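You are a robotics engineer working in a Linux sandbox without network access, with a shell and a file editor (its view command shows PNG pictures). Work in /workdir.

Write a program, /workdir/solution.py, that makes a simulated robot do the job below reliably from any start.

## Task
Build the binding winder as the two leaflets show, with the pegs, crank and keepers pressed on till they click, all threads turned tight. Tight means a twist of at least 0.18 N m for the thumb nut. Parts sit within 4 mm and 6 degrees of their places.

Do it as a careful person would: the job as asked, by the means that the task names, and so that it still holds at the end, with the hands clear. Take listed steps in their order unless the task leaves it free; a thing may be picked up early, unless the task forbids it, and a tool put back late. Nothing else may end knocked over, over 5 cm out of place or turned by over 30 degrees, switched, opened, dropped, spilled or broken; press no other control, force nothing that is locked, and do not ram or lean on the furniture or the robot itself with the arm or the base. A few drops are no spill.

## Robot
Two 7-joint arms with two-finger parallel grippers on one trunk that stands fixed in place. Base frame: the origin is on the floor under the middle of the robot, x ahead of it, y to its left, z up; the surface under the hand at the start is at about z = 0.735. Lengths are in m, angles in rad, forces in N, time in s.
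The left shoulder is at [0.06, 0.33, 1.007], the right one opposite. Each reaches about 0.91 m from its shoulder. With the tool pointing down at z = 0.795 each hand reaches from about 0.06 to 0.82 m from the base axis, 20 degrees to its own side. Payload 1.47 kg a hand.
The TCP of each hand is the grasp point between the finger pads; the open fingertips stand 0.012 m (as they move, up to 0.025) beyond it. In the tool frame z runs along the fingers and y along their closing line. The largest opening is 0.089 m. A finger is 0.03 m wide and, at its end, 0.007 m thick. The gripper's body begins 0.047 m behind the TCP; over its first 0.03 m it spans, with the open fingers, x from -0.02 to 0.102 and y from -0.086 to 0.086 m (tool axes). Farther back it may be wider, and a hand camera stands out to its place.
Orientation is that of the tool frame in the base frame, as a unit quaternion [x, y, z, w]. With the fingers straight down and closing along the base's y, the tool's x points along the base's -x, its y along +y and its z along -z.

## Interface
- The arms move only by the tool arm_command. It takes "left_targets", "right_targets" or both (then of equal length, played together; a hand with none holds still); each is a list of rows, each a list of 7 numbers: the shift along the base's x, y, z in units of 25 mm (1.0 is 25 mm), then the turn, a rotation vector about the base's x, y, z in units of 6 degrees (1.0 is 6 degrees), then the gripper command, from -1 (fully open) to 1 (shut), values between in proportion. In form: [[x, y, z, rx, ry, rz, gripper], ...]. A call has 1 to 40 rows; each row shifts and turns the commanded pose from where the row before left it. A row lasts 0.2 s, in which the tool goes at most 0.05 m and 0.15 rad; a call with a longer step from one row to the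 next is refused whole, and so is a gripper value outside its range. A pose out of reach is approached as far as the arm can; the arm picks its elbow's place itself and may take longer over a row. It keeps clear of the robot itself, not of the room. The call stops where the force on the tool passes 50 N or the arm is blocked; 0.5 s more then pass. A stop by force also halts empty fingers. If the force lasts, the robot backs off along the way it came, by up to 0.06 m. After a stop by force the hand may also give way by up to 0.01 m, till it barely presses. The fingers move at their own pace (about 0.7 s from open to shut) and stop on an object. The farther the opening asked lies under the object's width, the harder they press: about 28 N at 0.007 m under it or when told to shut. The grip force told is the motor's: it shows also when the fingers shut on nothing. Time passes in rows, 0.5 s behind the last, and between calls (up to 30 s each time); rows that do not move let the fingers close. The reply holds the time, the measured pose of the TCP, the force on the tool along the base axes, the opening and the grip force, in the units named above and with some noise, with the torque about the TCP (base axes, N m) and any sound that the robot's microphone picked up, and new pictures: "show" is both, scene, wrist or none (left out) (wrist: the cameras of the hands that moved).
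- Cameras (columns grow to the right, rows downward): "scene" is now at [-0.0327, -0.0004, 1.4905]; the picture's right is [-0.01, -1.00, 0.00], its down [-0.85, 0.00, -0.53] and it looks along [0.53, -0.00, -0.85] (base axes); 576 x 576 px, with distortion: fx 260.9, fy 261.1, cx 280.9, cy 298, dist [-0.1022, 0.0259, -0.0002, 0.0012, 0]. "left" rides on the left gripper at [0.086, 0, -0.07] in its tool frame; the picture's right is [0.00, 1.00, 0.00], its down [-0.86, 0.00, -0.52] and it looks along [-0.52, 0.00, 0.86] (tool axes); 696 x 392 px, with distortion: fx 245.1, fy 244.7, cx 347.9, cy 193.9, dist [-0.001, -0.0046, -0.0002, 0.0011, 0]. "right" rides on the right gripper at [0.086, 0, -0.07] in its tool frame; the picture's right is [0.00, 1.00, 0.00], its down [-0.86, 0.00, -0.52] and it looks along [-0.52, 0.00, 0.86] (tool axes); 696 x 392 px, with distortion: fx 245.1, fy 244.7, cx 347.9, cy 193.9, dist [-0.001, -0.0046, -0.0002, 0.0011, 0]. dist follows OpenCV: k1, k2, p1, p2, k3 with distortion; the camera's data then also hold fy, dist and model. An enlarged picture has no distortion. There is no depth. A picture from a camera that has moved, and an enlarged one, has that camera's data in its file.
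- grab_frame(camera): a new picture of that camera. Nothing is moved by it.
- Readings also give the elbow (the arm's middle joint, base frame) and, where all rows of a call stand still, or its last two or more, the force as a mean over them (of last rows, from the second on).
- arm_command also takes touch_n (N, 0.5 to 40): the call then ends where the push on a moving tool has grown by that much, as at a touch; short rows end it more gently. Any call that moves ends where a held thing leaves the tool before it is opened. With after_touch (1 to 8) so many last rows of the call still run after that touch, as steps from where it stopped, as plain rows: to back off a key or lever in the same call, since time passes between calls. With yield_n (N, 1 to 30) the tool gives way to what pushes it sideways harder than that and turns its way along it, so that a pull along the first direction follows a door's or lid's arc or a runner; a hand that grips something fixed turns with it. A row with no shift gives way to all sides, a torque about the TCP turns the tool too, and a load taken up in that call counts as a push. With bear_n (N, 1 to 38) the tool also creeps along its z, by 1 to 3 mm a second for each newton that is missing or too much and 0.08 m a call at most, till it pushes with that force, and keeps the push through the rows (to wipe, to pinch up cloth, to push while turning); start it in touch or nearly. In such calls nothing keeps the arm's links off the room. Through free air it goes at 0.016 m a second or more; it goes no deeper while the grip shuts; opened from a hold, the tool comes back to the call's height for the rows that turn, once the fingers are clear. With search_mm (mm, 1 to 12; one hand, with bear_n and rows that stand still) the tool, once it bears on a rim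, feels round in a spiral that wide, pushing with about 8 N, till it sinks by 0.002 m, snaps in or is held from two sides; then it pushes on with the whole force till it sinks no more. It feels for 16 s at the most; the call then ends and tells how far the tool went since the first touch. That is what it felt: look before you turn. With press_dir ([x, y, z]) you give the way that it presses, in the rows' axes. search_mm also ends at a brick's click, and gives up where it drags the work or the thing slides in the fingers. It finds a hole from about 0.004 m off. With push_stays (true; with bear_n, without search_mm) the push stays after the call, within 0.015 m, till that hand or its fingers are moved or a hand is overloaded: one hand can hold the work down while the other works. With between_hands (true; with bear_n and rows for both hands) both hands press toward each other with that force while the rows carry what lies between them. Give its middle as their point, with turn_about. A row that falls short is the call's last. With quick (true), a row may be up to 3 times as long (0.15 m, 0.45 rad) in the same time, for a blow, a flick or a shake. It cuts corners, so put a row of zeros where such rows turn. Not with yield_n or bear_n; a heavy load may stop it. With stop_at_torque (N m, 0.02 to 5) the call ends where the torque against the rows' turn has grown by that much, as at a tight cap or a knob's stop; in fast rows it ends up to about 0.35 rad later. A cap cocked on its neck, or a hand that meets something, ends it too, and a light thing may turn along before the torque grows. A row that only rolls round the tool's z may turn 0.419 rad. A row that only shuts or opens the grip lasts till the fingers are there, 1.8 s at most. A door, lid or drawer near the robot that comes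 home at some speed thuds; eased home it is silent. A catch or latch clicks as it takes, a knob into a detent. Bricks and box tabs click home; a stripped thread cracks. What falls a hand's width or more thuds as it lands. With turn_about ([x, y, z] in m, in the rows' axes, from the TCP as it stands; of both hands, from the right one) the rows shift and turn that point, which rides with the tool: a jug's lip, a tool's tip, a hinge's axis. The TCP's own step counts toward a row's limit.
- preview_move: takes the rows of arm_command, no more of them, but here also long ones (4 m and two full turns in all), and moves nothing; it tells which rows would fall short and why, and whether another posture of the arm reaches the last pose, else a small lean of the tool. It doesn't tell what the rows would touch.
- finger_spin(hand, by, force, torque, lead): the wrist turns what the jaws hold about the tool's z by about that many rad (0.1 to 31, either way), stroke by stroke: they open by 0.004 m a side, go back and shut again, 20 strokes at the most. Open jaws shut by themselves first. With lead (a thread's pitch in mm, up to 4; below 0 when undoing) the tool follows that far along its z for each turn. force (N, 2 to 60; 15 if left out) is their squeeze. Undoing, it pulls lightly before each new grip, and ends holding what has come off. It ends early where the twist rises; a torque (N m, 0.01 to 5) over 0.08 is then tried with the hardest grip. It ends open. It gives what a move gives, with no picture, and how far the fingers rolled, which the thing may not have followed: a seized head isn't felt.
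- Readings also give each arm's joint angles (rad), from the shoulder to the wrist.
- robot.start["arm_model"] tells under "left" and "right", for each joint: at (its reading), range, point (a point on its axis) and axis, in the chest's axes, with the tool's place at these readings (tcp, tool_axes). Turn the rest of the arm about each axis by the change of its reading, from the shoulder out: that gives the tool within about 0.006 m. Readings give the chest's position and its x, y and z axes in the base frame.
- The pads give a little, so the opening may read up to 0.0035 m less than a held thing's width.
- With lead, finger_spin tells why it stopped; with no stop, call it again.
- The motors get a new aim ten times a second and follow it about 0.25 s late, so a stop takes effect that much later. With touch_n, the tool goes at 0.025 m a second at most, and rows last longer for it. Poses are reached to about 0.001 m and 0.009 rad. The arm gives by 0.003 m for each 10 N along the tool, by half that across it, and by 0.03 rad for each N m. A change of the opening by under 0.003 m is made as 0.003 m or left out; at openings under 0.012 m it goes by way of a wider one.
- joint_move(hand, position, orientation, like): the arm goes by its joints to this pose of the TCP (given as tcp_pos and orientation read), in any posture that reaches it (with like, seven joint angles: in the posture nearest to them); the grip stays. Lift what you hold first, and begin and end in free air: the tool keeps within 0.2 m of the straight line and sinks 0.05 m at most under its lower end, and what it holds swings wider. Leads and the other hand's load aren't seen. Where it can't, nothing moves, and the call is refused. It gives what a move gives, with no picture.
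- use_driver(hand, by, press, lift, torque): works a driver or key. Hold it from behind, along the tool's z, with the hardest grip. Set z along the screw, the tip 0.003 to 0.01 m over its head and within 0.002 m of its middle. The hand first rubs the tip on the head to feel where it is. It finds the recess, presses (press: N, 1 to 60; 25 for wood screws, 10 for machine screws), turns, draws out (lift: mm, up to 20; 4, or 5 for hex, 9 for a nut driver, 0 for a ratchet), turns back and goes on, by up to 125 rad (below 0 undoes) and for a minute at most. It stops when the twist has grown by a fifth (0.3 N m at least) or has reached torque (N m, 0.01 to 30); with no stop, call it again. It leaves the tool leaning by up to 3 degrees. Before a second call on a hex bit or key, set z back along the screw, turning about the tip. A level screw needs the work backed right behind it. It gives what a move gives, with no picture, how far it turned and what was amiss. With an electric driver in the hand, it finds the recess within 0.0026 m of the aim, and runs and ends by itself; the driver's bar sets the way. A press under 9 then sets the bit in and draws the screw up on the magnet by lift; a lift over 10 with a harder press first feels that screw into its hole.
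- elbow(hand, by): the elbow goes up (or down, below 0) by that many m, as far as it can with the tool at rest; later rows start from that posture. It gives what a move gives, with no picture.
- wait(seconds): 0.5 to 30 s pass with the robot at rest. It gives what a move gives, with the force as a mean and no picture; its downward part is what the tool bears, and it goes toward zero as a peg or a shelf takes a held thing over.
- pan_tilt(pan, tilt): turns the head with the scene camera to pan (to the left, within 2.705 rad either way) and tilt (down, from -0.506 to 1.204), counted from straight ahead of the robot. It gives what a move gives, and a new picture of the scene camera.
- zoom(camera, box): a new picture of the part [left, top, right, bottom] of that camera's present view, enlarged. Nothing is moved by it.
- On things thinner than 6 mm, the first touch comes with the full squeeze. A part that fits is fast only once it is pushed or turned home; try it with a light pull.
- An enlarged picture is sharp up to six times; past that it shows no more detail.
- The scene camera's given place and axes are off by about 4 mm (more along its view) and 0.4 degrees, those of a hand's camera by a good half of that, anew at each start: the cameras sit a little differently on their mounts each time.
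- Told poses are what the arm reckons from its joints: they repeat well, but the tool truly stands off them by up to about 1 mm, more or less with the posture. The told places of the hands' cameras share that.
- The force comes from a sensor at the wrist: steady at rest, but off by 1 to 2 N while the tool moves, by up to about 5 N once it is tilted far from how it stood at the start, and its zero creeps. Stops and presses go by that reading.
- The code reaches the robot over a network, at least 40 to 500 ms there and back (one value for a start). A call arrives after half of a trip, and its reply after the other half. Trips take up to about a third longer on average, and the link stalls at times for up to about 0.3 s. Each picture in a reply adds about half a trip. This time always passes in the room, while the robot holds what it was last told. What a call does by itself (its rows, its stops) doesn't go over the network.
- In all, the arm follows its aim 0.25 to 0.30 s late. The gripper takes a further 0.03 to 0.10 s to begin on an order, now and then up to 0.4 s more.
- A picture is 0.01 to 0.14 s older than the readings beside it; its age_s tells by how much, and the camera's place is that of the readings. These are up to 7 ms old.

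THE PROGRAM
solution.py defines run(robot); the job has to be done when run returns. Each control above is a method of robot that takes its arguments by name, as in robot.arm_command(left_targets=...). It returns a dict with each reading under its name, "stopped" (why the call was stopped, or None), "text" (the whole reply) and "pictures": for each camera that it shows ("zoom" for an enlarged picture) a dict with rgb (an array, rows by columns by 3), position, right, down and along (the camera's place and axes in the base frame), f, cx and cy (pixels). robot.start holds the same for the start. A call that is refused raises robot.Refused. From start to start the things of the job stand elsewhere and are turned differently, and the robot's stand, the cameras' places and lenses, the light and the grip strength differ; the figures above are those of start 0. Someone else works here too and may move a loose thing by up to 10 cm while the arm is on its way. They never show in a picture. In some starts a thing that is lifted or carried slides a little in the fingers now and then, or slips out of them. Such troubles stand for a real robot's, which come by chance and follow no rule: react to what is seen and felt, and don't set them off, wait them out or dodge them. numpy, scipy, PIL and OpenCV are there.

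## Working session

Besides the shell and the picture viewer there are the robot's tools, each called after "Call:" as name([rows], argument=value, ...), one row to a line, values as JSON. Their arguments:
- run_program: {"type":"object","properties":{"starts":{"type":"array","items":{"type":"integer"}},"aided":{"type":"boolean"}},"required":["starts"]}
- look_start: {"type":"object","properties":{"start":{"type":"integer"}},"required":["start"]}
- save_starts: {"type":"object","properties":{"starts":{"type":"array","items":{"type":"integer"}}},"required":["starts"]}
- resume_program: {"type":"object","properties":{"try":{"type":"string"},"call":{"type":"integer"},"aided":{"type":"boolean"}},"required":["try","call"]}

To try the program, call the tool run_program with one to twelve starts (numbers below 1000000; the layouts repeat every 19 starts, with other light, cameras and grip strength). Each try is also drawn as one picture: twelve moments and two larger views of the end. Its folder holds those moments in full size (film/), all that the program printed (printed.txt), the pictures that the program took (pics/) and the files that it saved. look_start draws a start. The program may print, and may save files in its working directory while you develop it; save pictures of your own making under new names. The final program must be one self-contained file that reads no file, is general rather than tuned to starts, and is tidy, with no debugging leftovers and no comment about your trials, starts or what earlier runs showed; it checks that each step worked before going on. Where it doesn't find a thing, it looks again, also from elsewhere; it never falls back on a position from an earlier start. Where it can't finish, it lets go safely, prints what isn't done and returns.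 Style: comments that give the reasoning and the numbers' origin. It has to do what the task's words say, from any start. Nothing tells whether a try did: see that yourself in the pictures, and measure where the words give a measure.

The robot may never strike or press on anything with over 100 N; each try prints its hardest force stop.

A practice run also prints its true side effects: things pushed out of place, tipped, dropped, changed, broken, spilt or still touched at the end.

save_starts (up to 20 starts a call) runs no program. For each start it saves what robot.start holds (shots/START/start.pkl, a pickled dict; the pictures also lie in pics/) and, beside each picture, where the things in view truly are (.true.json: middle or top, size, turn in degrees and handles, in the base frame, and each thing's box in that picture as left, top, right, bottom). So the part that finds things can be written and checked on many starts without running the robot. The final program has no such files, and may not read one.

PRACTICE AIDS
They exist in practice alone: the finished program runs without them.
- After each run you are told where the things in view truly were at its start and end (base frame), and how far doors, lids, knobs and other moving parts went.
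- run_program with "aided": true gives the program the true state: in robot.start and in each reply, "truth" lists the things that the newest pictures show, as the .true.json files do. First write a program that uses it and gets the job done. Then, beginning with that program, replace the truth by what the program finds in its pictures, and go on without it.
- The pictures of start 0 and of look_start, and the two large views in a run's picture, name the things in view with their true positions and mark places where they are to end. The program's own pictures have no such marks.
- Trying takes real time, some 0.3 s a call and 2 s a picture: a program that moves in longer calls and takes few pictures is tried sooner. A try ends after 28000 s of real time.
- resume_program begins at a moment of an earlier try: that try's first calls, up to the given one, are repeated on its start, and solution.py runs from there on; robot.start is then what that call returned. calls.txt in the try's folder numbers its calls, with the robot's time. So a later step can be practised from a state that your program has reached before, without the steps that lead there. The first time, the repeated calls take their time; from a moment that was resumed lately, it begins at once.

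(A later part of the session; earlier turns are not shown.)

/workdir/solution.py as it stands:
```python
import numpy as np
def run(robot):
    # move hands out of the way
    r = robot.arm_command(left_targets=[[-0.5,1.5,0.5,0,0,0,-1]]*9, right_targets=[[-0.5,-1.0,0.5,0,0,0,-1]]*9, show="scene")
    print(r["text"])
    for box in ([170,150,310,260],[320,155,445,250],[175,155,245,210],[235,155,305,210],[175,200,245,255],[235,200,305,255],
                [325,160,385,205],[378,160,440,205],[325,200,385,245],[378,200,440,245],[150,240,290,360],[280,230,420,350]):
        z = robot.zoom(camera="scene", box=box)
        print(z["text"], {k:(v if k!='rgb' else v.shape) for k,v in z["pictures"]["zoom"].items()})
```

View /workdir/v/a.png

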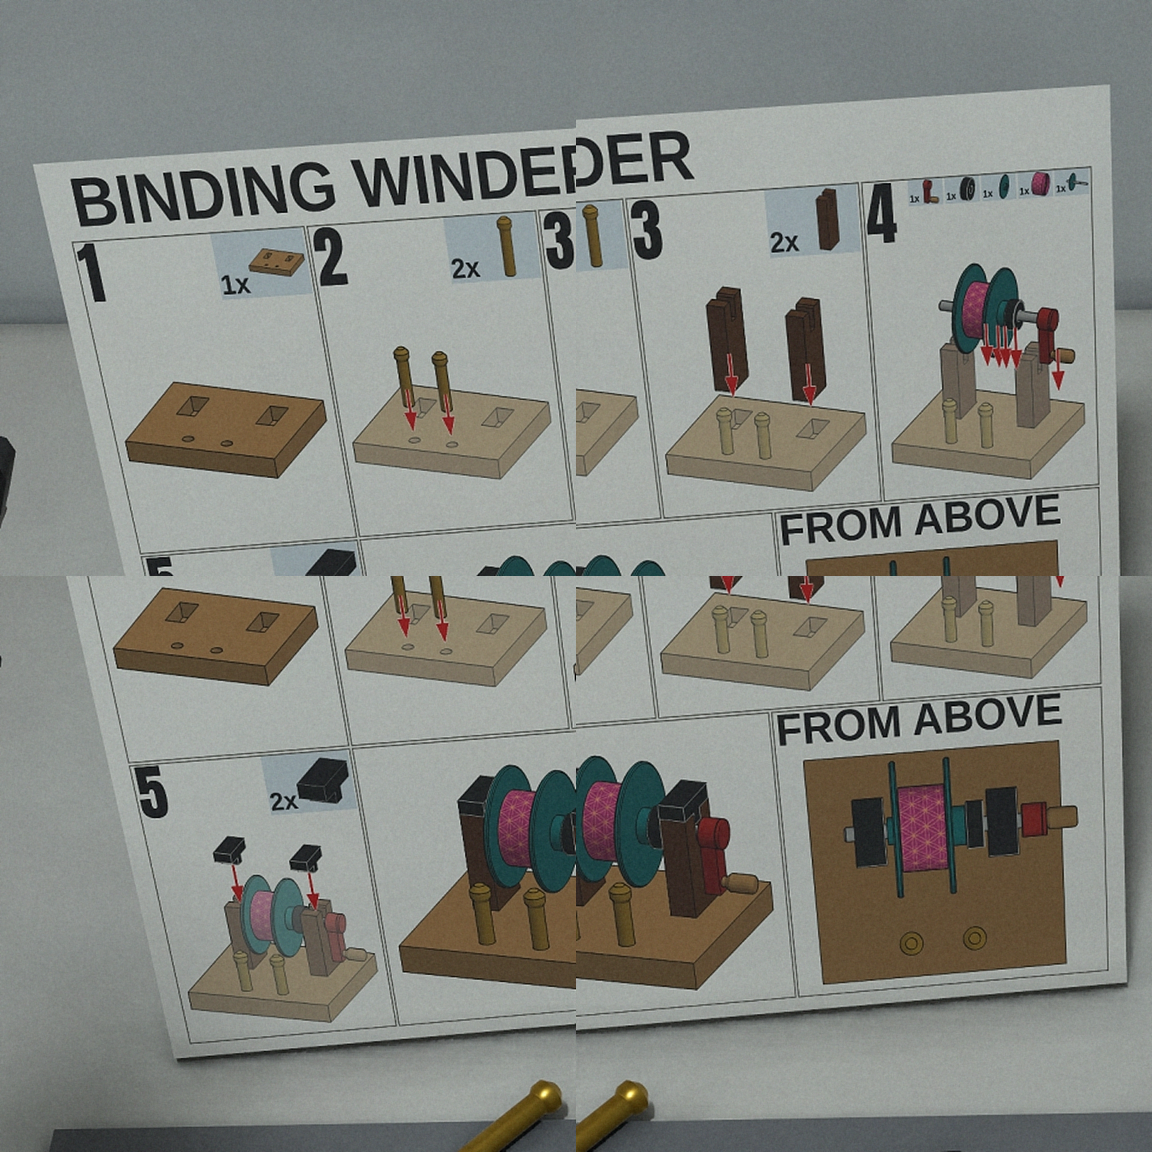

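View /workdir/v/b.png

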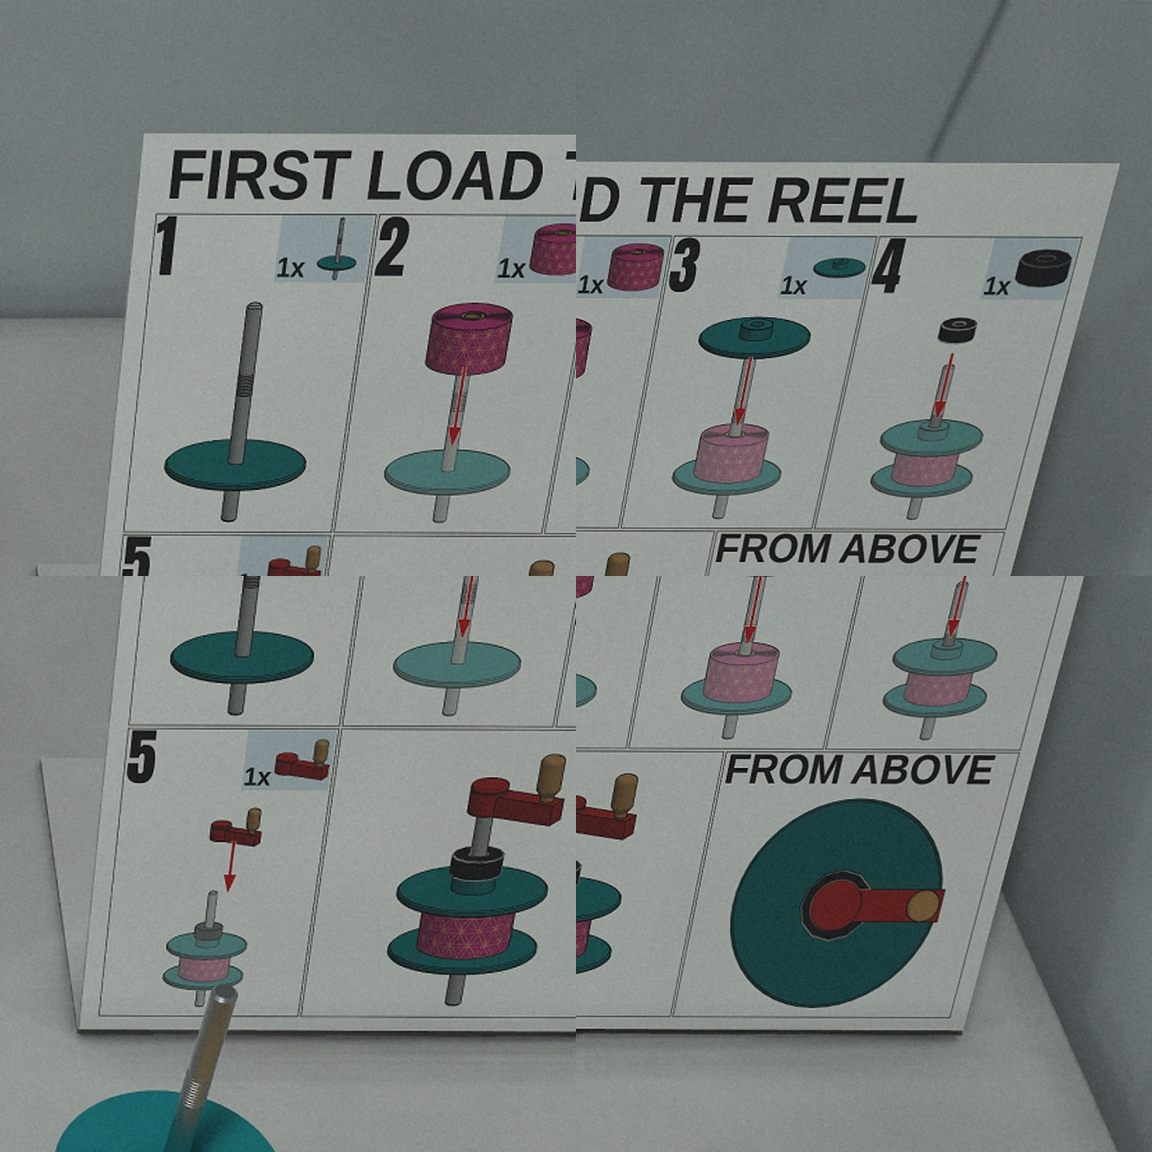

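View /workdir/v/c.png

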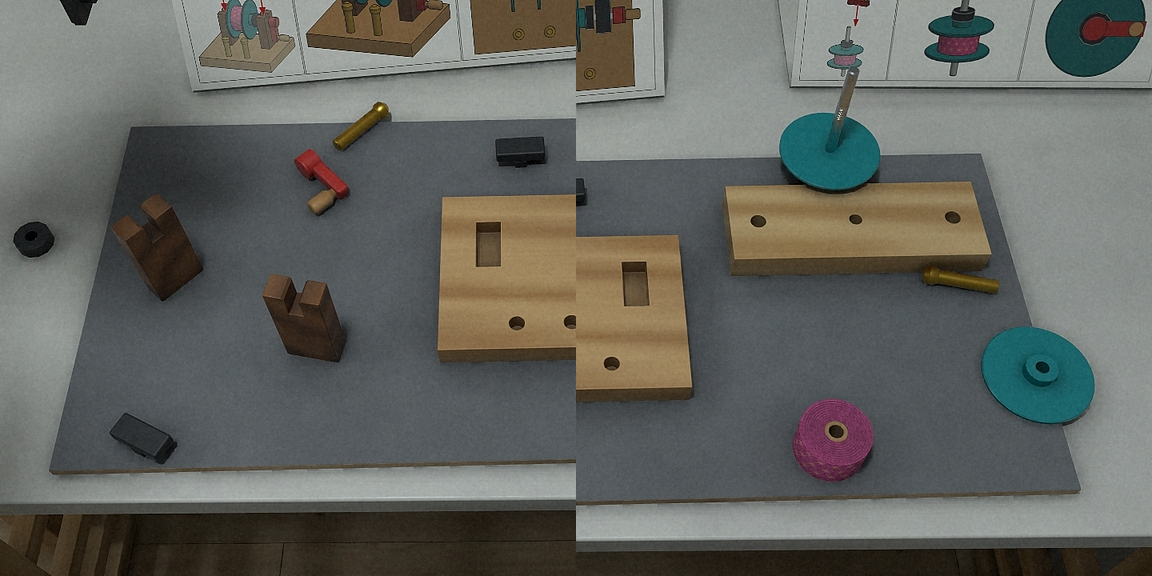

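```bash
cd /workdir; cat > tr.py <<'EOF'
import json,sys,pickle
def truth(s):
    seen=[]
    for c in ('scene','left','right'):
        for t in json.load(open(f'shots/{s}/pics/000_{c}.true.json'))['things']:
            if not any(t['name']==u['name'] and t['centre']==u['centre'] for u in seen): seen.append(t)
    return seen
if __name__=='__main__':
    from collections import defaultdict
    D=defaultdict(list)
    for s in range(19):
        for t in truth(s): D[t['name']].append((s,t))
    for n,l in D.items():
        print('==',n, {tuple(t['size']) for s,t in l})
        print(' | '.join(f"{s}: {t['centre'][0]:.3f} {t['centre'][1]:.3f} {t['centre'][2]:.3f} y{t['yaw']:.0f} t{t['tilt']}" for s,t in l))
EOF
python3 tr.py
```

```text
== winder base {(0.17, 0.15, 0.022)}
0: 0.428 -0.008 0.755 y-89 t0 | 1: 0.661 -0.019 0.755 y-2 t0 | 2: 0.346 0.092 0.755 y-3 t0 | 3: 0.497 0.069 0.755 y39 t0 | 4: 0.400 0.044 0.755 y90 t0 | 5: 0.579 0.081 0.755 y91 t0 | 6: 0.403 0.135 0.755 y-12 t0 | 7: 0.638 0.052 0.755 y165 t0 | 8: 0.487 0.208 0.755 y-117 t0 | 9: 0.504 0.214 0.755 y-60 t0 | 10: 0.297 0.122 0.755 y112 t0 | 11: 0.638 0.263 0.755 y132 t0 | 12: 0.404 0.061 0.755 y-109 t0 | 13: 0.496 0.125 0.755 y136 t0 | 14: 0.470 0.150 0.755 y-90 t0 | 15: 0.423 0.105 0.755 y-90 t0 | 16: 0.577 -0.006 0.755 y-89 t0 | 17: 0.497 0.000 0.755 y5 t0 | 18: 0.432 0.130 0.755 y-85 t0
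== forked upright {(0.02, 0.044, 0.092)}
0: 0.433 0.302 0.790 y48 t0 | 0: 0.366 0.176 0.790 y169 t0 | 1: 0.746 0.152 0.750 y-172 t84 | 1: 0.380 0.248 0.790 y73 t0 | 2: 0.552 0.175 0.790 y-68 t0 | 2: 0.383 -0.019 0.790 y-117 t0 | 3: 0.224 0.169 0.790 y166 t0 | 3: 0.309 0.450 0.781 y115 t0 | 4: 0.626 0.430 0.790 y15 t0 | 4: 0.338 0.482 0.790 y70 t0 | 5: 0.382 0.384 0.790 y-90 t0 | 5: 0.329 0.180 0.790 y174 t0 | 6: 0.260 0.388 0.790 y127 t0 | 6: 0.272 0.116 0.790 y162 t0 | 7: 0.754 0.259 0.745 y-39 t90 | 7: 0.541 0.416 0.781 y-102 t0 | 8: 0.541 0.402 0.790 y-31 t0 | 8: 0.694 0.187 0.790 y-32 t0 | 9: 0.342 0.268 0.790 y128 t0 | 9: 0.240 0.413 0.790 y46 t0 | 10: 0.351 0.538 0.781 y30 t0 | 10: 0.501 0.478 0.790 y-87 t0 | 11: 0.651 0.531 0.790 y160 t0 | 11: 0.597 0.467 0.790 y57 t0 | 12: 0.560 0.311 0.790 y52 t0 | 12: 0.449 0.308 0.790 y-39 t0 | 13: 0.326 0.341 0.790 y75 t0 | 13: 0.592 0.307 0.790 y2 t0 | 14: 0.702 0.483 0.757 y88 t90 | 14: 0.699 0.301 0.745 y-39 t90 | 15: 0.446 0.271 0.790 y49 t0 | 15: 0.314 0.325 0.790 y56 t0 | 16: 0.644 0.415 0.781 y87 t0 | 16: 0.622 0.141 0.790 y104 t0 | 17: 0.277 0.298 0.790 y95 t0 | 17: 0.282 0.009 0.790 y65 t0 | 18: 0.475 0.501 0.790 y-114 t0 | 18: 0.654 0.311 0.790 y118 t0
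== reel axle {(0.09, 0.09, 0.134)}
0: 0.588 -0.231 0.811 y-82 t0 | 1: 0.417 -0.056 0.811 y60 t0 | 2: 0.596 -0.071 0.811 y-165 t0 | 3: 0.524 -0.136 0.811 y162 t0 | 4: 0.551 -0.252 0.802 y16 t0 | 5: 0.605 -0.123 0.811 y-13 t0 | 6: 0.511 -0.149 0.811 y-20 t0 | 7: 0.661 -0.237 0.811 y-103 t0 | 8: 0.677 -0.216 0.811 y91 t0 | 9: 0.395 -0.094 0.811 y57 t0 | 10: 0.544 -0.263 0.811 y-65 t0 | 11: 0.685 -0.026 0.811 y79 t0 | 12: 0.581 -0.179 0.811 y-156 t0 | 13: 0.499 -0.302 0.802 y-5 t0 | 14: 0.632 0.034 0.811 y72 t0 | 15: 0.432 -0.264 0.811 y-77 t0 | 16: 0.758 -0.309 0.811 y-28 t0 | 17: 0.535 -0.406 0.802 y86 t0 | 18: 0.629 0.182 0.811 y178 t0
== binding roll {(0.056, 0.056, 0.032)}
0: 0.310 -0.200 0.760 y142 t0 | 1: 0.460 -0.210 0.760 y-125 t0 | 2: 0.286 -0.039 0.760 y124 t0 | 3: 0.330 -0.074 0.760 y71 t0 | 4: 0.536 0.297 0.760 y161 t0 | 5: 0.430 0.072 0.760 y26 t0 | 6: 0.463 -0.253 0.756 y3 t11 | 7: 0.504 -0.413 0.751 y-132 t0 | 8: 0.501 -0.029 0.760 y110 t0 | 9: 0.248 0.094 0.760 y19 t0 | 10: 0.525 0.136 0.760 y-148 t0 | 11: 0.387 -0.025 0.760 y-176 t0 | 12: 0.372 -0.157 0.760 y-75 t0 | 13: 0.365 -0.071 0.760 y162 t0 | 14: 0.350 0.010 0.760 y-83 t0 | 15: 0.596 0.056 0.760 y-17 t0 | 16: 0.544 -0.144 0.760 y102 t0 | 17: 0.349 0.134 0.760 y-170 t0 | 18: 0.400 -0.032 0.760 y-105 t0
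== reel disc {(0.09, 0.09, 0.013)}
0: 0.375 -0.380 0.750 y143 t0 | 1: 0.420 -0.360 0.750 y134 t0 | 2: 0.371 -0.317 0.750 y-126 t0 | 3: 0.281 -0.213 0.750 y-69 t0 | 4: 0.400 -0.152 0.750 y142 t0 | 5: 0.422 -0.212 0.750 y99 t0 | 6: 0.268 -0.114 0.750 y-52 t0 | 7: 0.400 -0.159 0.750 y-113 t0 | 8: 0.455 -0.193 0.750 y5 t0 | 9: 0.256 -0.163 0.750 y179 t0 | 10: 0.314 -0.128 0.750 y-91 t0 | 11: 0.493 -0.151 0.750 y-179 t0 | 12: 0.369 -0.303 0.750 y165 t0 | 13: 0.344 -0.226 0.750 y6 t0 | 14: 0.349 -0.146 0.750 y93 t0 | 15: 0.292 -0.198 0.750 y11 t0 | 16: 0.471 -0.329 0.750 y-152 t0 | 17: 0.308 -0.338 0.750 y-150 t0 | 18: 0.433 -0.188 0.750 y91 t0
== fork keeper {(0.02, 0.044, 0.02)}
0: 0.560 0.011 0.754 y-176 t0 | 0: 0.283 0.298 0.754 y-27 t0 | 1: 0.464 0.229 0.754 y41 t0 | 1: 0.403 0.307 0.754 y-131 t0 | 2: 0.358 0.427 0.754 y-4 t0 | 2: 0.529 0.080 0.754 y162 t0 | 3: 0.257 0.255 0.754 y178 t0 | 3: 0.348 0.006 0.754 y-164 t0 | 4: 0.629 0.151 0.754 y-165 t0 | 4: 0.408 0.587 0.745 y90 t0 | 5: 0.496 0.293 0.754 y1 t0 | 5: 0.381 0.321 0.754 y21 t0 | 6: 0.394 0.320 0.754 y-70 t0 | 6: 0.541 0.200 0.754 y-100 t0 | 7: 0.417 -0.058 0.754 y-59 t0 | 7: 0.575 0.202 0.754 y42 t0 | 8: 0.409 0.062 0.754 y28 t0 | 8: 0.691 0.382 0.754 y-99 t0 | 9: 0.497 0.043 0.754 y-100 t0 | 9: 0.316 0.336 0.754 y140 t0 | 10: 0.377 0.419 0.754 y-154 t0 | 10: 0.543 0.295 0.754 y-93 t0 | 11: 0.383 0.293 0.754 y-144 t0 | 11: 0.424 0.369 0.754 y-113 t0 | 12: 0.614 0.379 0.746 y122 t21 | 12: 0.293 0.396 0.754 y28 t0 | 13: 0.349 0.540 0.745 y69 t0 | 13: 0.390 0.285 0.754 y95 t0 | 14: 0.345 0.246 0.754 y66 t0 | 14: 0.446 0.416 0.754 y77 t0 | 15: 0.377 -0.061 0.754 y23 t0 | 15: 0.320 0.188 0.754 y171 t0 | 16: 0.690 -0.033 0.754 y-134 t0 | 16: 0.436 0.176 0.754 y-80 t0 | 17: 0.353 0.374 0.754 y-71 t0 | 17: 0.270 0.084 0.754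 y83 t0 | 18: 0.406 0.443 0.754 y87 t0 | 18: 0.498 0.456 0.754 y89 t0
== guide peg {(0.016, 0.016, 0.063)}
0: 0.596 0.158 0.750 y-131 t90 | 0: 0.464 -0.333 0.751 y-25 t88 | 1: 0.535 -0.132 0.751 y164 t88 | 1: 0.670 -0.401 0.742 y-89 t88 | 2: 0.509 -0.369 0.742 y122 t88 | 2: 0.355 -0.134 0.751 y161 t88 | 3: 0.255 0.089 0.751 y-43 t88 | 3: 0.409 -0.070 0.751 y159 t88 | 4: 0.603 0.100 0.751 y-95 t88 | 4: 0.711 0.020 0.742 y7 t88 | 5: 0.356 -0.064 0.751 y-135 t88 | 5: 0.443 -0.098 0.751 y66 t88 | 6: 0.237 0.179 0.751 y134 t88 | 6: 0.580 -0.020 0.742 y-155 t88 | 7: 0.517 -0.251 0.751 y-74 t88 | 7: 0.694 -0.340 0.751 y-107 t87 | 8: 0.378 -0.124 0.751 y-37 t88 | 8: 0.725 0.013 0.742 y-145 t88 | 9: 0.329 0.066 0.751 y110 t88 | 9: 0.295 -0.061 0.751 y-9 t88 | 10: 0.341 -0.254 0.751 y122 t88 | 10: 0.223 -0.096 0.751 y172 t87 | 11: 0.386 0.208 0.751 y-161 t87 | 11: 0.678 -0.144 0.751 y-113 t88 | 12: 0.421 -0.092 0.751 y-48 t88 | 12: 0.553 -0.028 0.751 y58 t88 | 13: 0.628 -0.132 0.751 y-56 t88 | 13: 0.347 -0.146 0.751 y-176 t88 | 14: 0.635 0.180 0.751 y-4 t88 | 14: 0.453 -0.077 0.751 y77 t88 | 15: 0.354 0.253 0.751 y-53 t88 | 15: 0.508 -0.324 0.742 y-107 t88 | 16: 0.507 -0.237 0.751 y161 t88 | 16: 0.613 -0.347 0.751 y-91 t88 | 17: 0.630 -0.165 0.742 y-154 t88 | 17: 0.578 -0.122 0.751 y70 t88 | 18: 0.366 -0.090 0.751 y16 t88 | 18: 0.529 -0.195 0.751 y90 t88
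== thumb nut {(0.031, 0.031, 0.012)}
0: 0.477 0.435 0.741 y-158 t0 | 1: 0.396 0.100 0.750 y-42 t0 | 2: 0.508 0.241 0.750 y-58 t0 | 3: 0.331 0.082 0.750 y-86 t0 | 4: 0.392 0.289 0.750 y83 t0 | 5: 0.431 0.231 0.750 y-16 t0 | 6: 0.425 0.583 0.741 y29 t0 | 7: 0.405 0.169 0.750 y-150 t0 | 8: 0.687 0.555 0.741 y-53 t0 | 9: 0.434 0.420 0.750 y-127 t0 | 10: 0.228 0.444 0.750 y20 t0 | 11: 0.493 0.527 0.750 y37 t0 | 12: 0.398 0.476 0.741 y62 t0 | 13: 0.345 0.455 0.750 y-157 t0 | 14: 0.515 0.383 0.750 y-137 t0 | 15: 0.606 0.295 0.749 y-39 t35 | 16: 0.754 0.288 0.749 y-57 t34 | 17: 0.434 0.348 0.750 y122 t0 | 18: 0.517 0.264 0.750 y11 t0
== red crank {(0.057, 0.022, 0.038)}
0: 0.527 0.196 0.753 y-135 t90 | 1: 0.684 0.323 0.753 y-162 t90 | 2: 0.601 0.248 0.748 y-111 t90 | 3: 0.555 0.376 0.751 y165 t90 | 4: 0.524 0.448 0.753 y-22 t90 | 5: 0.602 0.353 0.753 y-99 t90 | 6: 0.403 0.434 0.753 y-92 t90 | 7: 0.437 0.308 0.753 y-5 t90 | 8: 0.536 0.534 0.750 y44 t90 | 9: 0.510 0.530 0.752 y-6 t64 | 10: 0.563 0.247 0.749 y169 t92 | 11: 0.496 0.407 0.753 y92 t90 | 12: 0.602 0.249 0.753 y102 t90 | 13: 0.471 0.445 0.753 y148 t90 | 14: 0.658 0.419 0.750 y29 t96 | 15: 0.609 0.240 0.749 y172 t98 | 16: 0.719 0.152 0.753 y-171 t90 | 17: 0.544 0.228 0.753 y49 t90 | 18: 0.391 0.492 0.753 y-46 t90
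== winder project board {(0.76, 0.34, 0.009)}
0: 0.438 -0.008 0.739 y-89 t0 | 1: 0.530 0.000 0.739 y-90 t0 | 2: 0.430 0.050 0.739 y-90 t0 | 3: 0.380 0.050 0.739 y-90 t0 | 4: 0.480 0.150 0.739 y-90 t0 | 5: 0.476 0.108 0.739 y-90 t0 | 6: 0.380 0.150 0.739 y-90 t0 | 7: 0.534 0.009 0.739 y-89 t0 | 8: 0.530 0.150 0.739 y-90 t0 | 9: 0.378 0.145 0.739 y-90 t0 | 10: 0.380 0.100 0.739 y-90 t0 | 11: 0.540 0.192 0.739 y-89 t0 | 12: 0.430 0.050 0.739 y-90 t0 | 13: 0.480 0.100 0.739 y-90 t0 | 14: 0.480 0.150 0.739 y-90 t0 | 15: 0.433 0.105 0.739 y-90 t0 | 16: 0.587 -0.006 0.739 y-89 t0 | 17: 0.430 0.000 0.739 y-90 t0 | 18: 0.504 0.144 0.739 y-89 t0
== spindle rest block {(0.22, 0.08, 0.026)}
0: 0.517 -0.246 0.757 y-89 t0 | 1: 0.605 -0.240 0.757 y-90 t0 | 2: 0.505 -0.190 0.757 y-90 t0 | 3: 0.455 -0.190 0.757 y-90 t0 | 4: 0.555 -0.090 0.757 y-90 t0 | 5: 0.550 -0.132 0.757 y-90 t0 | 6: 0.455 -0.090 0.757 y-90 t0 | 7: 0.613 -0.230 0.757 y-89 t0 | 8: 0.605 -0.090 0.757 y-90 t0 | 9: 0.455 -0.094 0.757 y-90 t0 | 10: 0.455 -0.140 0.757 y-90 t0 | 11: 0.617 -0.047 0.757 y-89 t0 | 12: 0.505 -0.190 0.757 y-90 t0 | 13: 0.555 -0.140 0.757 y-90 t0 | 14: 0.555 -0.090 0.757 y-90 t0 | 15: 0.508 -0.135 0.757 y-90 t0 | 16: 0.668 -0.244 0.757 y-89 t0 | 17: 0.505 -0.240 0.757 y-90 t0 | 18: 0.582 -0.095 0.757 y-89 t0
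== leaflet {(0.42, 0.193, 0.265)}
0: 0.767 0.128 0.868 y-84 t0 | 2: 0.795 0.131 0.868 y-83 t0 | 5: 0.815 0.127 0.868 y-99 t0 | 6: 0.720 0.197 0.868 y-82 t0 | 8: 0.853 0.186 0.868 y-93 t0 | 9: 0.738 0.165 0.868 y-86 t0 | 10: 0.725 0.193 0.868 y-92 t0 | 12: 0.815 0.089 0.868 y-104 t0 | 18: 0.852 0.193 0.868 y-74 t0
== reel leaflet {(0.36, 0.178, 0.239)}
0: 0.791 -0.398 0.855 y-91 t0 | 4: 0.782 -0.247 0.855 y-95 t0 | 6: 0.710 -0.257 0.855 y-88 t0 | 15: 0.783 -0.295 0.855 y-88 t0 | 18: 0.868 -0.255 0.855 y-101 t0
```

```bash
cd /workdir; python3 - <<'EOF'
import pickle
from PIL import Image
M=Image.new('RGB',(5*400,4*300))
for s in range(19):
    d=pickle.load(open(f'shots/{s}/start.pkl','rb'))
    im=Image.fromarray(d['pictures']['scene']['rgb']).crop((60,100,540,460)).resize((400,300),Image.LANCZOS)
    M.paste(im,((s%5)*400,(s//5)*300))
    print(s,d['left_tcp_pos'],d['right_tcp_pos'],d['chest position'],d['head pan, tilt'],d['pictures']['scene']['position'],round(d['pictures']['scene']['f']),round(d['pictures']['left']['f']))
M.save('v/all.png')
EOF
```

```text
0 [0.4893, 0.1176, 1.0059] [0.422, -0.3406, 1.0328] [-0.0001, 0.0, 1.007] [-0.005, 1.018] [-3.2700e-02 -4.0000e-04  1.4905e+00] 261 245
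1 [0.4305, 0.1709, 1.0592] [0.4071, -0.2205, 1.0824] [-0.0001, 0.0001, 1.0069] [-0.14, 0.937] [-0.0286 -0.0104  1.4963] 257 245
2 [0.4636, 0.2654, 1.0009] [0.3867, -0.0626, 1.0767] [-0.0001, -0.0001, 1.0069] [0.028, 0.977] [-0.0303  0.002   1.4933] 296 245
3 [0.3982, 0.2355, 1.0624] [0.3735, -0.1174, 1.083] [0.0001, -0.0001, 1.007] [0.178, 1.031] [-0.0349  0.0121  1.4895] 300 245
4 [0.4358, 0.1549, 1.0014] [0.4302, -0.1713, 1.0086] [-0.0, 0.0, 1.0069] [0.22, 0.843] [-0.0245  0.0173  1.5036] 334 245
5 [0.4268, 0.1793, 1.0487] [0.4335, -0.1624, 1.049] [0.0001, -0.0, 1.0069] [0.138, 0.949] [-0.0293  0.0102  1.4953] 314 245
6 [0.402, 0.2299, 1.0663] [0.5313, -0.0906, 1.0143] [0.0001, 0.0001, 1.0069] [0.222, 1.059] [-0.0372  0.0146  1.4877] 287 245
7 [0.4571, 0.0738, 1.0204] [0.3898, -0.25, 1.0971] [-0.0001, -0.0, 1.007] [-0.021, 0.862] [-0.0237 -0.0016  1.502 ] 341 245
8 [0.5243, 0.3099, 1.0227] [0.3803, -0.0912, 1.0615] [-0.0002, -0.0001, 1.0069] [0.234, 0.894] [-0.0275  0.0177  1.4995] 280 245
9 [0.4059, 0.2229, 1.0511] [0.3824, -0.0848, 1.0633] [0.0001, -0.0, 1.007] [0.291, 1.052] [-0.0379  0.0192  1.4882] 256 245
10 [0.3841, 0.2578, 1.0626] [0.384, -0.0753, 1.0857] [-0.0001, -0.0, 1.007] [0.227, 1.031] [-0.0354  0.0154  1.4896] 338 245
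11 [0.3813, 0.2624, 1.0969] [0.4458, -0.1246, 1.0481] [0.0002, -0.0001, 1.0069] [0.237, 0.888] [-0.0272  0.0181  1.4999] 341 245
12 [0.4216, 0.1908, 1.0118] [0.3724, -0.1189, 1.0959] [0.0, 0.0001, 1.0071] [0.133, 0.925] [-0.0278  0.0099  1.4972] 280 245
13 [0.4029, 0.227, 1.0972] [0.4367, -0.1532, 0.9931] [-0.0001, -0.0001, 1.0068] [0.201, 1.159] [-0.0438  0.0118  1.4814] 249 245
14 [0.3964, 0.2387, 1.0758] [0.3882, -0.0565, 1.0687] [-0.0, -0.0001, 1.0071] [0.157, 0.932] [-0.0285  0.0116  1.4966] 259 245
15 [0.3822, 0.0846, 1.0752] [0.4444, -0.2962, 0.9901] [0.0, 0.0001, 1.0072] [-0.012, 1.023] [-3.3100e-02 -9.0000e-04  1.4902e+00] 291 245
16 [0.4508, 0.1059, 1.0095] [0.4259, -0.3225, 1.0404] [-0.0001, 0.0001, 1.0071] [0.003, 0.876] [-2.4400e-02  3.0000e-04  1.5009e+00] 325 245
17 [0.3773, 0.1035, 1.079] [0.4046, -0.2245, 1.0686] [0.0001, -0.0001, 1.007] [-0.065, 1.119] [-0.0398 -0.004   1.4839] 295 245
18 [0.3872, 0.2533, 1.0871] [0.5931, -0.0826, 1.0404] [0.0, 0.0001, 1.0071] [0.244, 0.906] [-0.0283  0.0184  1.4986] 278 245
```

View /workdir/v/all.png

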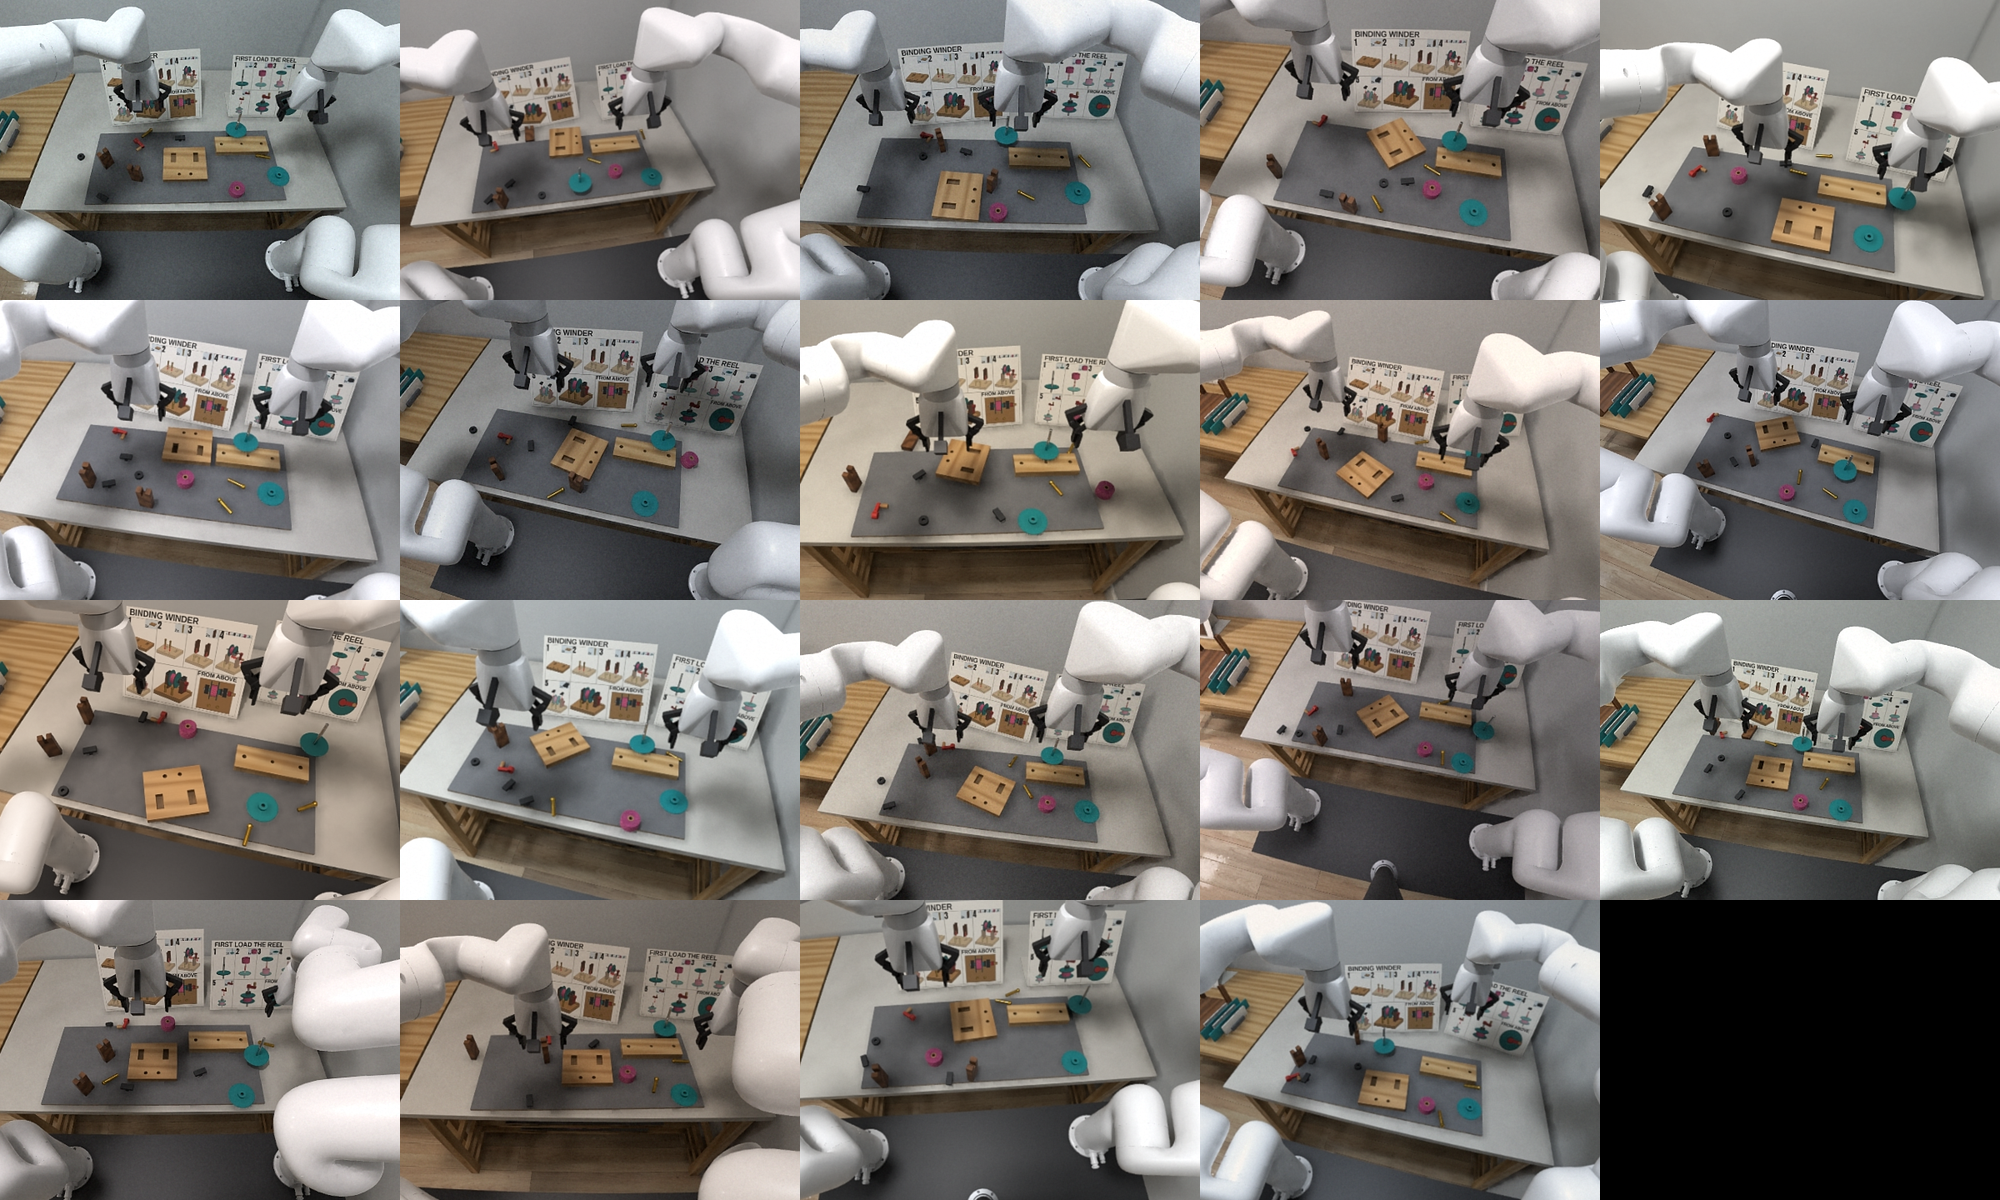

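```bash
cd /workdir; mkdir -p src exp; cat > exp/lib0.py <<'EOF'
import numpy as np, pickle, time
from scipy.spatial.transform import Rotation as Rot
def rv(v): return Rot.from_rotvec(v).as_matrix()
def Rz(a): return rv([0,0,a])
def Ry(a): return rv([0,a,0])
def Rx(a): return rv([a,0,0])
D=np.radians
DOWN=np.diag([-1.,1,-1])
def tool(yaw,pitch=0.):
    # pitch>0: camera side goes up
    return Rz(yaw)@DOWN@Ry(pitch)
CAM_P=np.array([0.086,0,-0.07]); CAM_A=np.array([-0.516,0,0.8566])
class Bot:
    def __init__(s,robot):
        s.r=robot; s.last=robot.start; s.grip={'left':-1,'right':-1}; s.shots=[]
        for h in s.grip:
            if robot.start[h+'_grip_force']>5: s.grip[h]=1
            else: s.grip[h]=1-2*robot.start[h+'_grip_width']/0.0888
    def call(s,name,**k):
        r=getattr(s.r,name)(**k)
        if 'left_tcp_pos' in r: s.last=r
        if r.get('stopped'): print('STOP',name,r['stopped'])
        return r
    def pose(s,h):
        return np.array(s.last[h+'_tcp_pos']),Rot.from_quat(s.last[h+'_orientation']).as_matrix()
    def move(s,h,p=None,R=None,g=None,step=0.04,hold=0,**k):
        p0,R0=s.pose(h)
        if g is not None: s.grip[h]=g
        d=np.zeros(3) if p is None else np.array(p)-p0
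        w=np.zeros(3) if R is None else Rot.from_matrix(R@R0.T).as_rotvec()
        n=int(max(1,np.ceil(np.linalg.norm(d)/step),np.ceil(np.linalg.norm(w)/0.13)))
        g=float(np.clip(s.grip[h],-1,1))
        rows=[list(d/n/0.025)+list(w/n/D(6))+[g]]*n+[[0]*6+[g]]*hold
        rows=[[float(x) for x in r] for r in rows]
        for i in range(0,len(rows),40):
            r=s.call('arm_command',**{h+'_targets':rows[i:i+40]},**k)
            if r['stopped']: break
        return r
    def rel(s,h,d,**k): return s.move(h,s.pose(h)[0]+np.array(d),**k)
    def width(s,h,w,**k): return s.move(h,g=1-2*w/0.0888,**k)
    def aim(s,h,target,dist,yaw,pitch=0.):
        R=tool(yaw,pitch); p=np.array(target)-R@(CAM_P+CAM_A*dist)
        return s.move(h,p,R,hold=1)
    def keep(s,tag,cam,pic):
        s.shots.append(dict(tag=tag,cam=cam,pic=pic,read={k:v for k,v in s.last.items() if k not in('pictures','text')}))
    def grab(s,cam,tag=''):
        r=s.call('grab_frame',camera=cam); s.keep(tag,cam,r['pictures'][cam]); return r['pictures'][cam]
    def zoomat(s,cam,P,rad,tag=''):
        c=s.r.start['pictures'].get(cam) or dict(f=245.,cx=348,cy=194)
        if cam=='scene':
            c=s.scene; pos=c['position']; M=np.array([c['right'],c['down'],c['along']]); W,H=576,576
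        else:
            p,R=s.pose(cam); pos=p+R@CAM_P; M=np.array([[0,1,0],[-0.8566,0,-0.516],CAM_A])@R.T; W,H=696,392
        q=M@(np.array(P)-pos); x,y=q[0]/q[2],q[1]/q[2]
        if cam=='scene':
            r2=x*x+y*y; kk=1+c['dist'][0]*r2+c['dist'][1]*r2*r2; x*=kk;y*=kk
        u=c['cx']+c['f']*x; v=c['cy']+c['f']*y; r=c['f']*rad/q[2]
        box=[int(max(0,u-r)),int(max(0,v-r)),int(min(W,u+r)),int(min(H,v+r))]
        z=s.call('zoom',camera=cam,box=box); s.keep(tag,cam,z['pictures']['zoom']); return z['pictures']['zoom']
    def save(s): pickle.dump(s.shots,open('shots.pkl','wb'))
EOF
cat > exp/e1.py <<'EOF'
def run(robot):
    b=Bot(robot); b.scene=robot.start['pictures']['scene']
    t=time.time()
    try:
        L='left';Rr='right'
        for name,P,rad in [('up',[0.366,0.176,0.79],0.06),('nut',[0.477,0.435,0.741],0.025),('crank',[0.527,0.196,0.753],0.04),('keeper',[0.283,0.298,0.754],0.035)]:
            for yaw,pitch in [(0,0),(D(70),0),(D(-70),0),(0,D(31))]:
                b.aim(L,P,0.24 if name in('up','crank') else 0.2,yaw,pitch); b.zoomat(L,P,rad,name)
        b.move(L,[0.35,0.35,1.0],tool(0))
        for name,P,rad in [('axle',[0.588,-0.231,0.811],0.075),('block',[0.517,-0.246,0.77],0.12),('disc',[0.375,-0.38,0.75],0.055),('roll',[0.31,-0.2,0.76],0.045),('peg',[0.464,-0.333,0.751],0.04),('base',[0.428,-0.008,0.766],0.12)]:
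            for yaw,pitch in [(0,0),(D(60),0),(0,D(31))]:
                b.aim(Rr,P,0.28 if name in('axle','block','peg') else 0.22,yaw,pitch); b.zoomat(Rr,P,rad,name)
    finally:
        b.save(); print('real',time.time()-t, b.last['text'][-600:])
EOF
cat exp/lib0.py exp/e1.py > solution.py
```

```text
(no output)
```

Call:
run_program(starts=[0], aided=true)

```text
start 0: the program ran to its end; ended at 93 s after 69 calls; force stops 0; side effects: none; picture: runs/003_start0/film.png
truly, at the start (base frame, m): winder base middle [0.428, -0.008, 0.755], turned -89.0 degrees; forked upright middle [0.433, 0.302, 0.79], turned 48.0 degrees; forked upright middle [0.366, 0.176, 0.79], turned 169.0 degrees; reel axle middle [0.588, -0.231, 0.811], turned -82.0 degrees; binding roll middle [0.31, -0.2, 0.76], turned 142.0 degrees; reel disc middle [0.375, -0.38, 0.75], turned 143.0 degrees; fork keeper middle [0.56, 0.011, 0.754], turned -176.0 degrees; guide peg middle [0.596, 0.158, 0.75], turned -131.0 degrees; fork keeper middle [0.283, 0.298, 0.754], turned -27.0 degrees; guide peg middle [0.464, -0.333, 0.751], turned -25.0 degrees; thumb nut middle [0.477, 0.435, 0.741], turned -158.0 degrees; red crank middle [0.527, 0.196, 0.753], turned -135.0 degrees; winder project board middle [0.438, -0.008, 0.739], turned -89.0 degrees; spindle rest block middle [0.517, -0.246, 0.757], turned -89.0 degrees; leaflet middle [0.767, 0.128, 0.868], turned -84.0 degrees; reel leaflet middle [0.791, -0.398, 0.855], turned -91.0 degrees
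truly, at the end (base frame, m): winder base middle [0.428, -0.008, 0.755], turned -89.0 degrees; forked upright middle [0.433, 0.302, 0.79], turned 48.0 degrees; forked upright middle [0.366, 0.176, 0.79], turned 169.0 degrees; reel axle middle [0.588, -0.231, 0.811], turned -82.0 degrees; binding roll middle [0.31, -0.2, 0.76], turned 142.0 degrees; reel disc middle [0.375, -0.38, 0.75], turned 143.0 degrees; fork keeper middle [0.56, 0.011, 0.754], turned -176.0 degrees; guide peg middle [0.596, 0.158, 0.75], turned -131.0 degrees; fork keeper middle [0.283, 0.298, 0.754], turned -27.0 degrees; guide peg middle [0.464, -0.333, 0.751], turned -25.0 degrees; thumb nut middle [0.477, 0.435, 0.741], turned -158.0 degrees; red crank middle [0.527, 0.196, 0.753], turned -135.0 degrees; winder project board middle [0.438, -0.008, 0.739], turned -89.0 degrees; spindle rest block middle [0.517, -0.246, 0.757], turned -89.0 degrees; leaflet middle [0.767, 0.128, 0.868], turned -84.0 degrees
STOP arm_command stopped in row 6 (right hand): the arm was blocked (upper arm on something outside); the commanded pose is now the measured one
STOP arm_command stopped in row 3 (right hand): the arm was blocked (upper arm on something outside); the commanded pose is now the measured one
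STOP arm_command stopped in row 2 (right hand): the arm was blocked (upper arm on something outside); the commanded pose is now the measured one
STOP arm_command stopped in row 3 (right hand): the arm was blocked; the commanded pose is now the measured one
STOP arm_command stopped in row 2 (right hand): the arm was blocked (upper arm on something outside); the commanded pose is now the measured one
STOP arm_command stopped in row 4 (right hand): the arm was blocked (upper arm on something outside); the commanded pose is now the measured one
STOP arm_command stopped in row 3 (right hand): the arm was blocked; the commanded pose is now the measured one
real 118.35575699806213  0.6202, 1.0709]
right_tcp_pos: [0.4659, -0.009, 0.8822]
right_orientation: [0.0, 0.963, 0.001, -0.268]
right_force: [-0.3, 0.7, 0.0]
right_torque: [-0.11, -0.08, 0.01]
right_grip_width: 0.0888
right_grip_force: 0.2
right_joint angles: [-0.229, 1.541, 1.801, 1.335, -1.059, 2.002, -1.857]
right_elbow: [0.356, -0.347, 1.0281]
right joints allow a turn about the tool's z of: [5.411, -1.222]
chest position: [-0.0001, -0.0001, 1.007]
chest axes: [[1.0, 0.0, 0.0], [0.0, 1.0, 0.0001], [0.0, -0.0001, 1.0]]
head pan, tilt: [-0.005, 1.018]
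hardest press of base, trunk or arm so far: 48 N
stops so far: 7
```

```bash
cd /workdir; python3 - <<'EOF'
import pickle, numpy as np
from PIL import Image
S=pickle.load(open('runs/003_start0/shots.pkl','rb'))
for i,s in enumerate(S): 
    h=s['cam']; print(i,s['tag'],s['pic']['rgb'].shape,round(s['pic']['f']),s['read'][h+'_joint angles'],s['read'][h+'_elbow'])
def m(idx,out,cols,sz=392):
    rows=(len(idx)+cols-1)//cols
    M=Image.new('RGB',(cols*sz,rows*sz))
    for k,i in enumerate(idx):
        im=Image.fromarray(S[i]['pic']['rgb']); w,h=im.size
        im=im.crop(((w-h)//2,0,(w+h)//2,h)) if w>h else im
        M.paste(im.resize((sz,sz)),((k%cols)*sz,(k//cols)*sz))
    M.save(out)
m(range(16),'v/a.png',4,360); m(range(16,34),'v/b.png',6,300)
EOF
```

```text
0 up (390, 696, 3) 774 [0.431, -0.517, 0.086, 2.644, 0.049, 1.012, -2.66] [-0.032, 0.3669, 1.2881]
1 up (390, 696, 3) 774 [0.236, -0.38, 0.319, 2.522, 0.141, 0.988, -1.464] [-0.0039, 0.328, 1.298]
2 up (390, 696, 3) 774 [1.852, -1.382, -1.056, 2.512, -1.038, 1.709, -3.06] [0.1818, 0.5888, 1.0869]
3 up (390, 696, 3) 781 [2.229, -0.998, -1.511, 1.925, -0.562, 1.731, -2.149] [0.2509, 0.491, 1.1682]
4 nut (390, 696, 3) 1560 [1.414, -1.203, -1.456, 2.318, -1.218, 1.398, -2.56] [0.0691, 0.6059, 1.1179]
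5 nut (390, 696, 3) 1562 [1.468, -1.016, -1.513, 2.297, -1.103, 1.253, -1.358] [0.087, 0.5821, 1.164]
6 nut (390, 696, 3) 1513 [1.571, -1.775, -1.262, 2.246, -1.539, 1.941, -3.06] [0.11, 0.6201, 0.963]
7 nut (390, 696, 3) 1536 [2.086, -1.515, -1.438, 1.51, -1.236, 2.182, -2.574] [0.249, 0.5589, 1.0298]
8 crank (390, 696, 3) 1161 [2.171, -1.531, -1.248, 2.121, -1.363, 1.819, -1.951] [0.266, 0.5431, 1.0359]
9 crank (390, 696, 3) 1162 [2.299, -1.41, -1.335, 1.983, -1.323, 1.724, -0.74] [0.2889, 0.5111, 1.0663]
10 crank (390, 696, 3) 1161 [2.208, -1.703, -1.157, 2.058, -1.497, 2.002, -3.063] [0.2728, 0.5371, 0.9889]
11 crank (390, 696, 3) 1177 [2.702, -1.491, -1.33, 1.126, -1.178, 2.211, -2.257] [0.3449, 0.4081, 1.0428]
12 keeper (390, 696, 3) 1108 [1.279, -1.712, -1.086, 2.943, -1.124, 1.801, -2.042] [0.0201, 0.624, 0.9898]
13 keeper (390, 696, 3) 1120 [1.271, -1.449, -1.061, 2.918, -1.049, 1.559, -0.841] [0.019, 0.618, 1.0682]
14 keeper (390, 696, 3) 1108 [1.45, -2.021, -1.098, 2.878, -1.23, 2.131, -3.061] [0.074, 0.6079, 0.9011]
15 keeper (390, 696, 3) 1108 [1.754, -1.454, -1.395, 2.351, -0.892, 1.901, -2.073] [0.164, 0.6058, 1.0501]
16 axle (390, 696, 3) 727 [1.559, 0.129, -1.401, 1.97, 0.138, 1.154, -3.04] [0.112, -0.2841, 1.296]
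17 axle (390, 696, 3) 722 [-0.792, 1.67, 2.241, 1.778, -1.532, 2.243, -3.065] [0.296, -0.5111, 1.0102]
18 axle (390, 696, 3) 716 [-0.052, 1.257, 1.904, 0.372, -1.59, 2.426, -2.836] [0.3348, -0.2951, 1.1141]
19 block (390, 696, 3) 455 [-0.967, 1.751, 2.168, 2.175, -1.374, 2.161, -1.939] [0.2619, -0.547, 0.9842]
20 block (390, 696, 3) 451 [-0.906, 1.92, 2.306, 2.096, -1.541, 2.37, -3.065] [0.268, -0.532, 0.9399]
21 block (390, 696, 3) 453 [-0.492, 1.496, 1.998, 1.119, -1.236, 2.396, -2.243] [0.3389, -0.4252, 1.0511]
22 disc (390, 696, 3) 805 [-1.114, 1.822, 2.098, 2.114, -1.285, 2.272, -2.061] [0.229, -0.57, 0.9598]
23 disc (390, 696, 3) 799 [-1.155, 1.808, 2.082, 2.15, -1.279, 2.248, -2.157] [0.2191, -0.5782, 0.9633]
24 disc (390, 696, 3) 799 [-1.105, 1.892, 2.129, 2.136, -1.307, 2.335, -2.124] [0.229, -0.5659, 0.9411]
25 roll (390, 696, 3) 869 [-1.162, 1.845, 2.084, 2.238, -1.26, 2.239, -2.073] [0.217, -0.5769, 0.953]
26 roll (390, 696, 3) 880 [-1.115, 1.925, 2.117, 2.267, -1.288, 2.299, -2.089] [0.225, -0.5658, 0.931]
27 roll (390, 696, 3) 952 [-0.974, 1.702, 1.862, 2.155, -0.953, 2.046, -1.744] [0.266, -0.5431, 0.9839]
28 peg (390, 696, 3) 1301 [-1.114, 1.808, 2.054, 2.269, -1.136, 2.185, -1.854] [0.2301, -0.57, 0.9621]
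29 peg (390, 696, 3) 1284 [-1.107, 1.85, 2.091, 2.267, -1.182, 2.246, -2.032] [0.2302, -0.5681, 0.9509]
30 peg (390, 696, 3) 1360 [-0.86, 1.553, 1.963, 1.503, -1.131, 2.36, -2.239] [0.2879, -0.5199, 1.0319]
31 base (390, 696, 3) 356 [-0.454, 1.559, 1.888, 2.053, -1.408, 1.848, -1.52] [0.3452, -0.4128, 1.027]
32 base (390, 696, 3) 354 [-0.506, 1.62, 1.922, 2.07, -1.44, 1.901, -2.611] [0.341, -0.4288, 1.0111]
33 base (390, 696, 3) 357 [-0.229, 1.541, 1.801, 1.335, -1.059, 2.002, -1.857] [0.356, -0.347, 1.0281]
```

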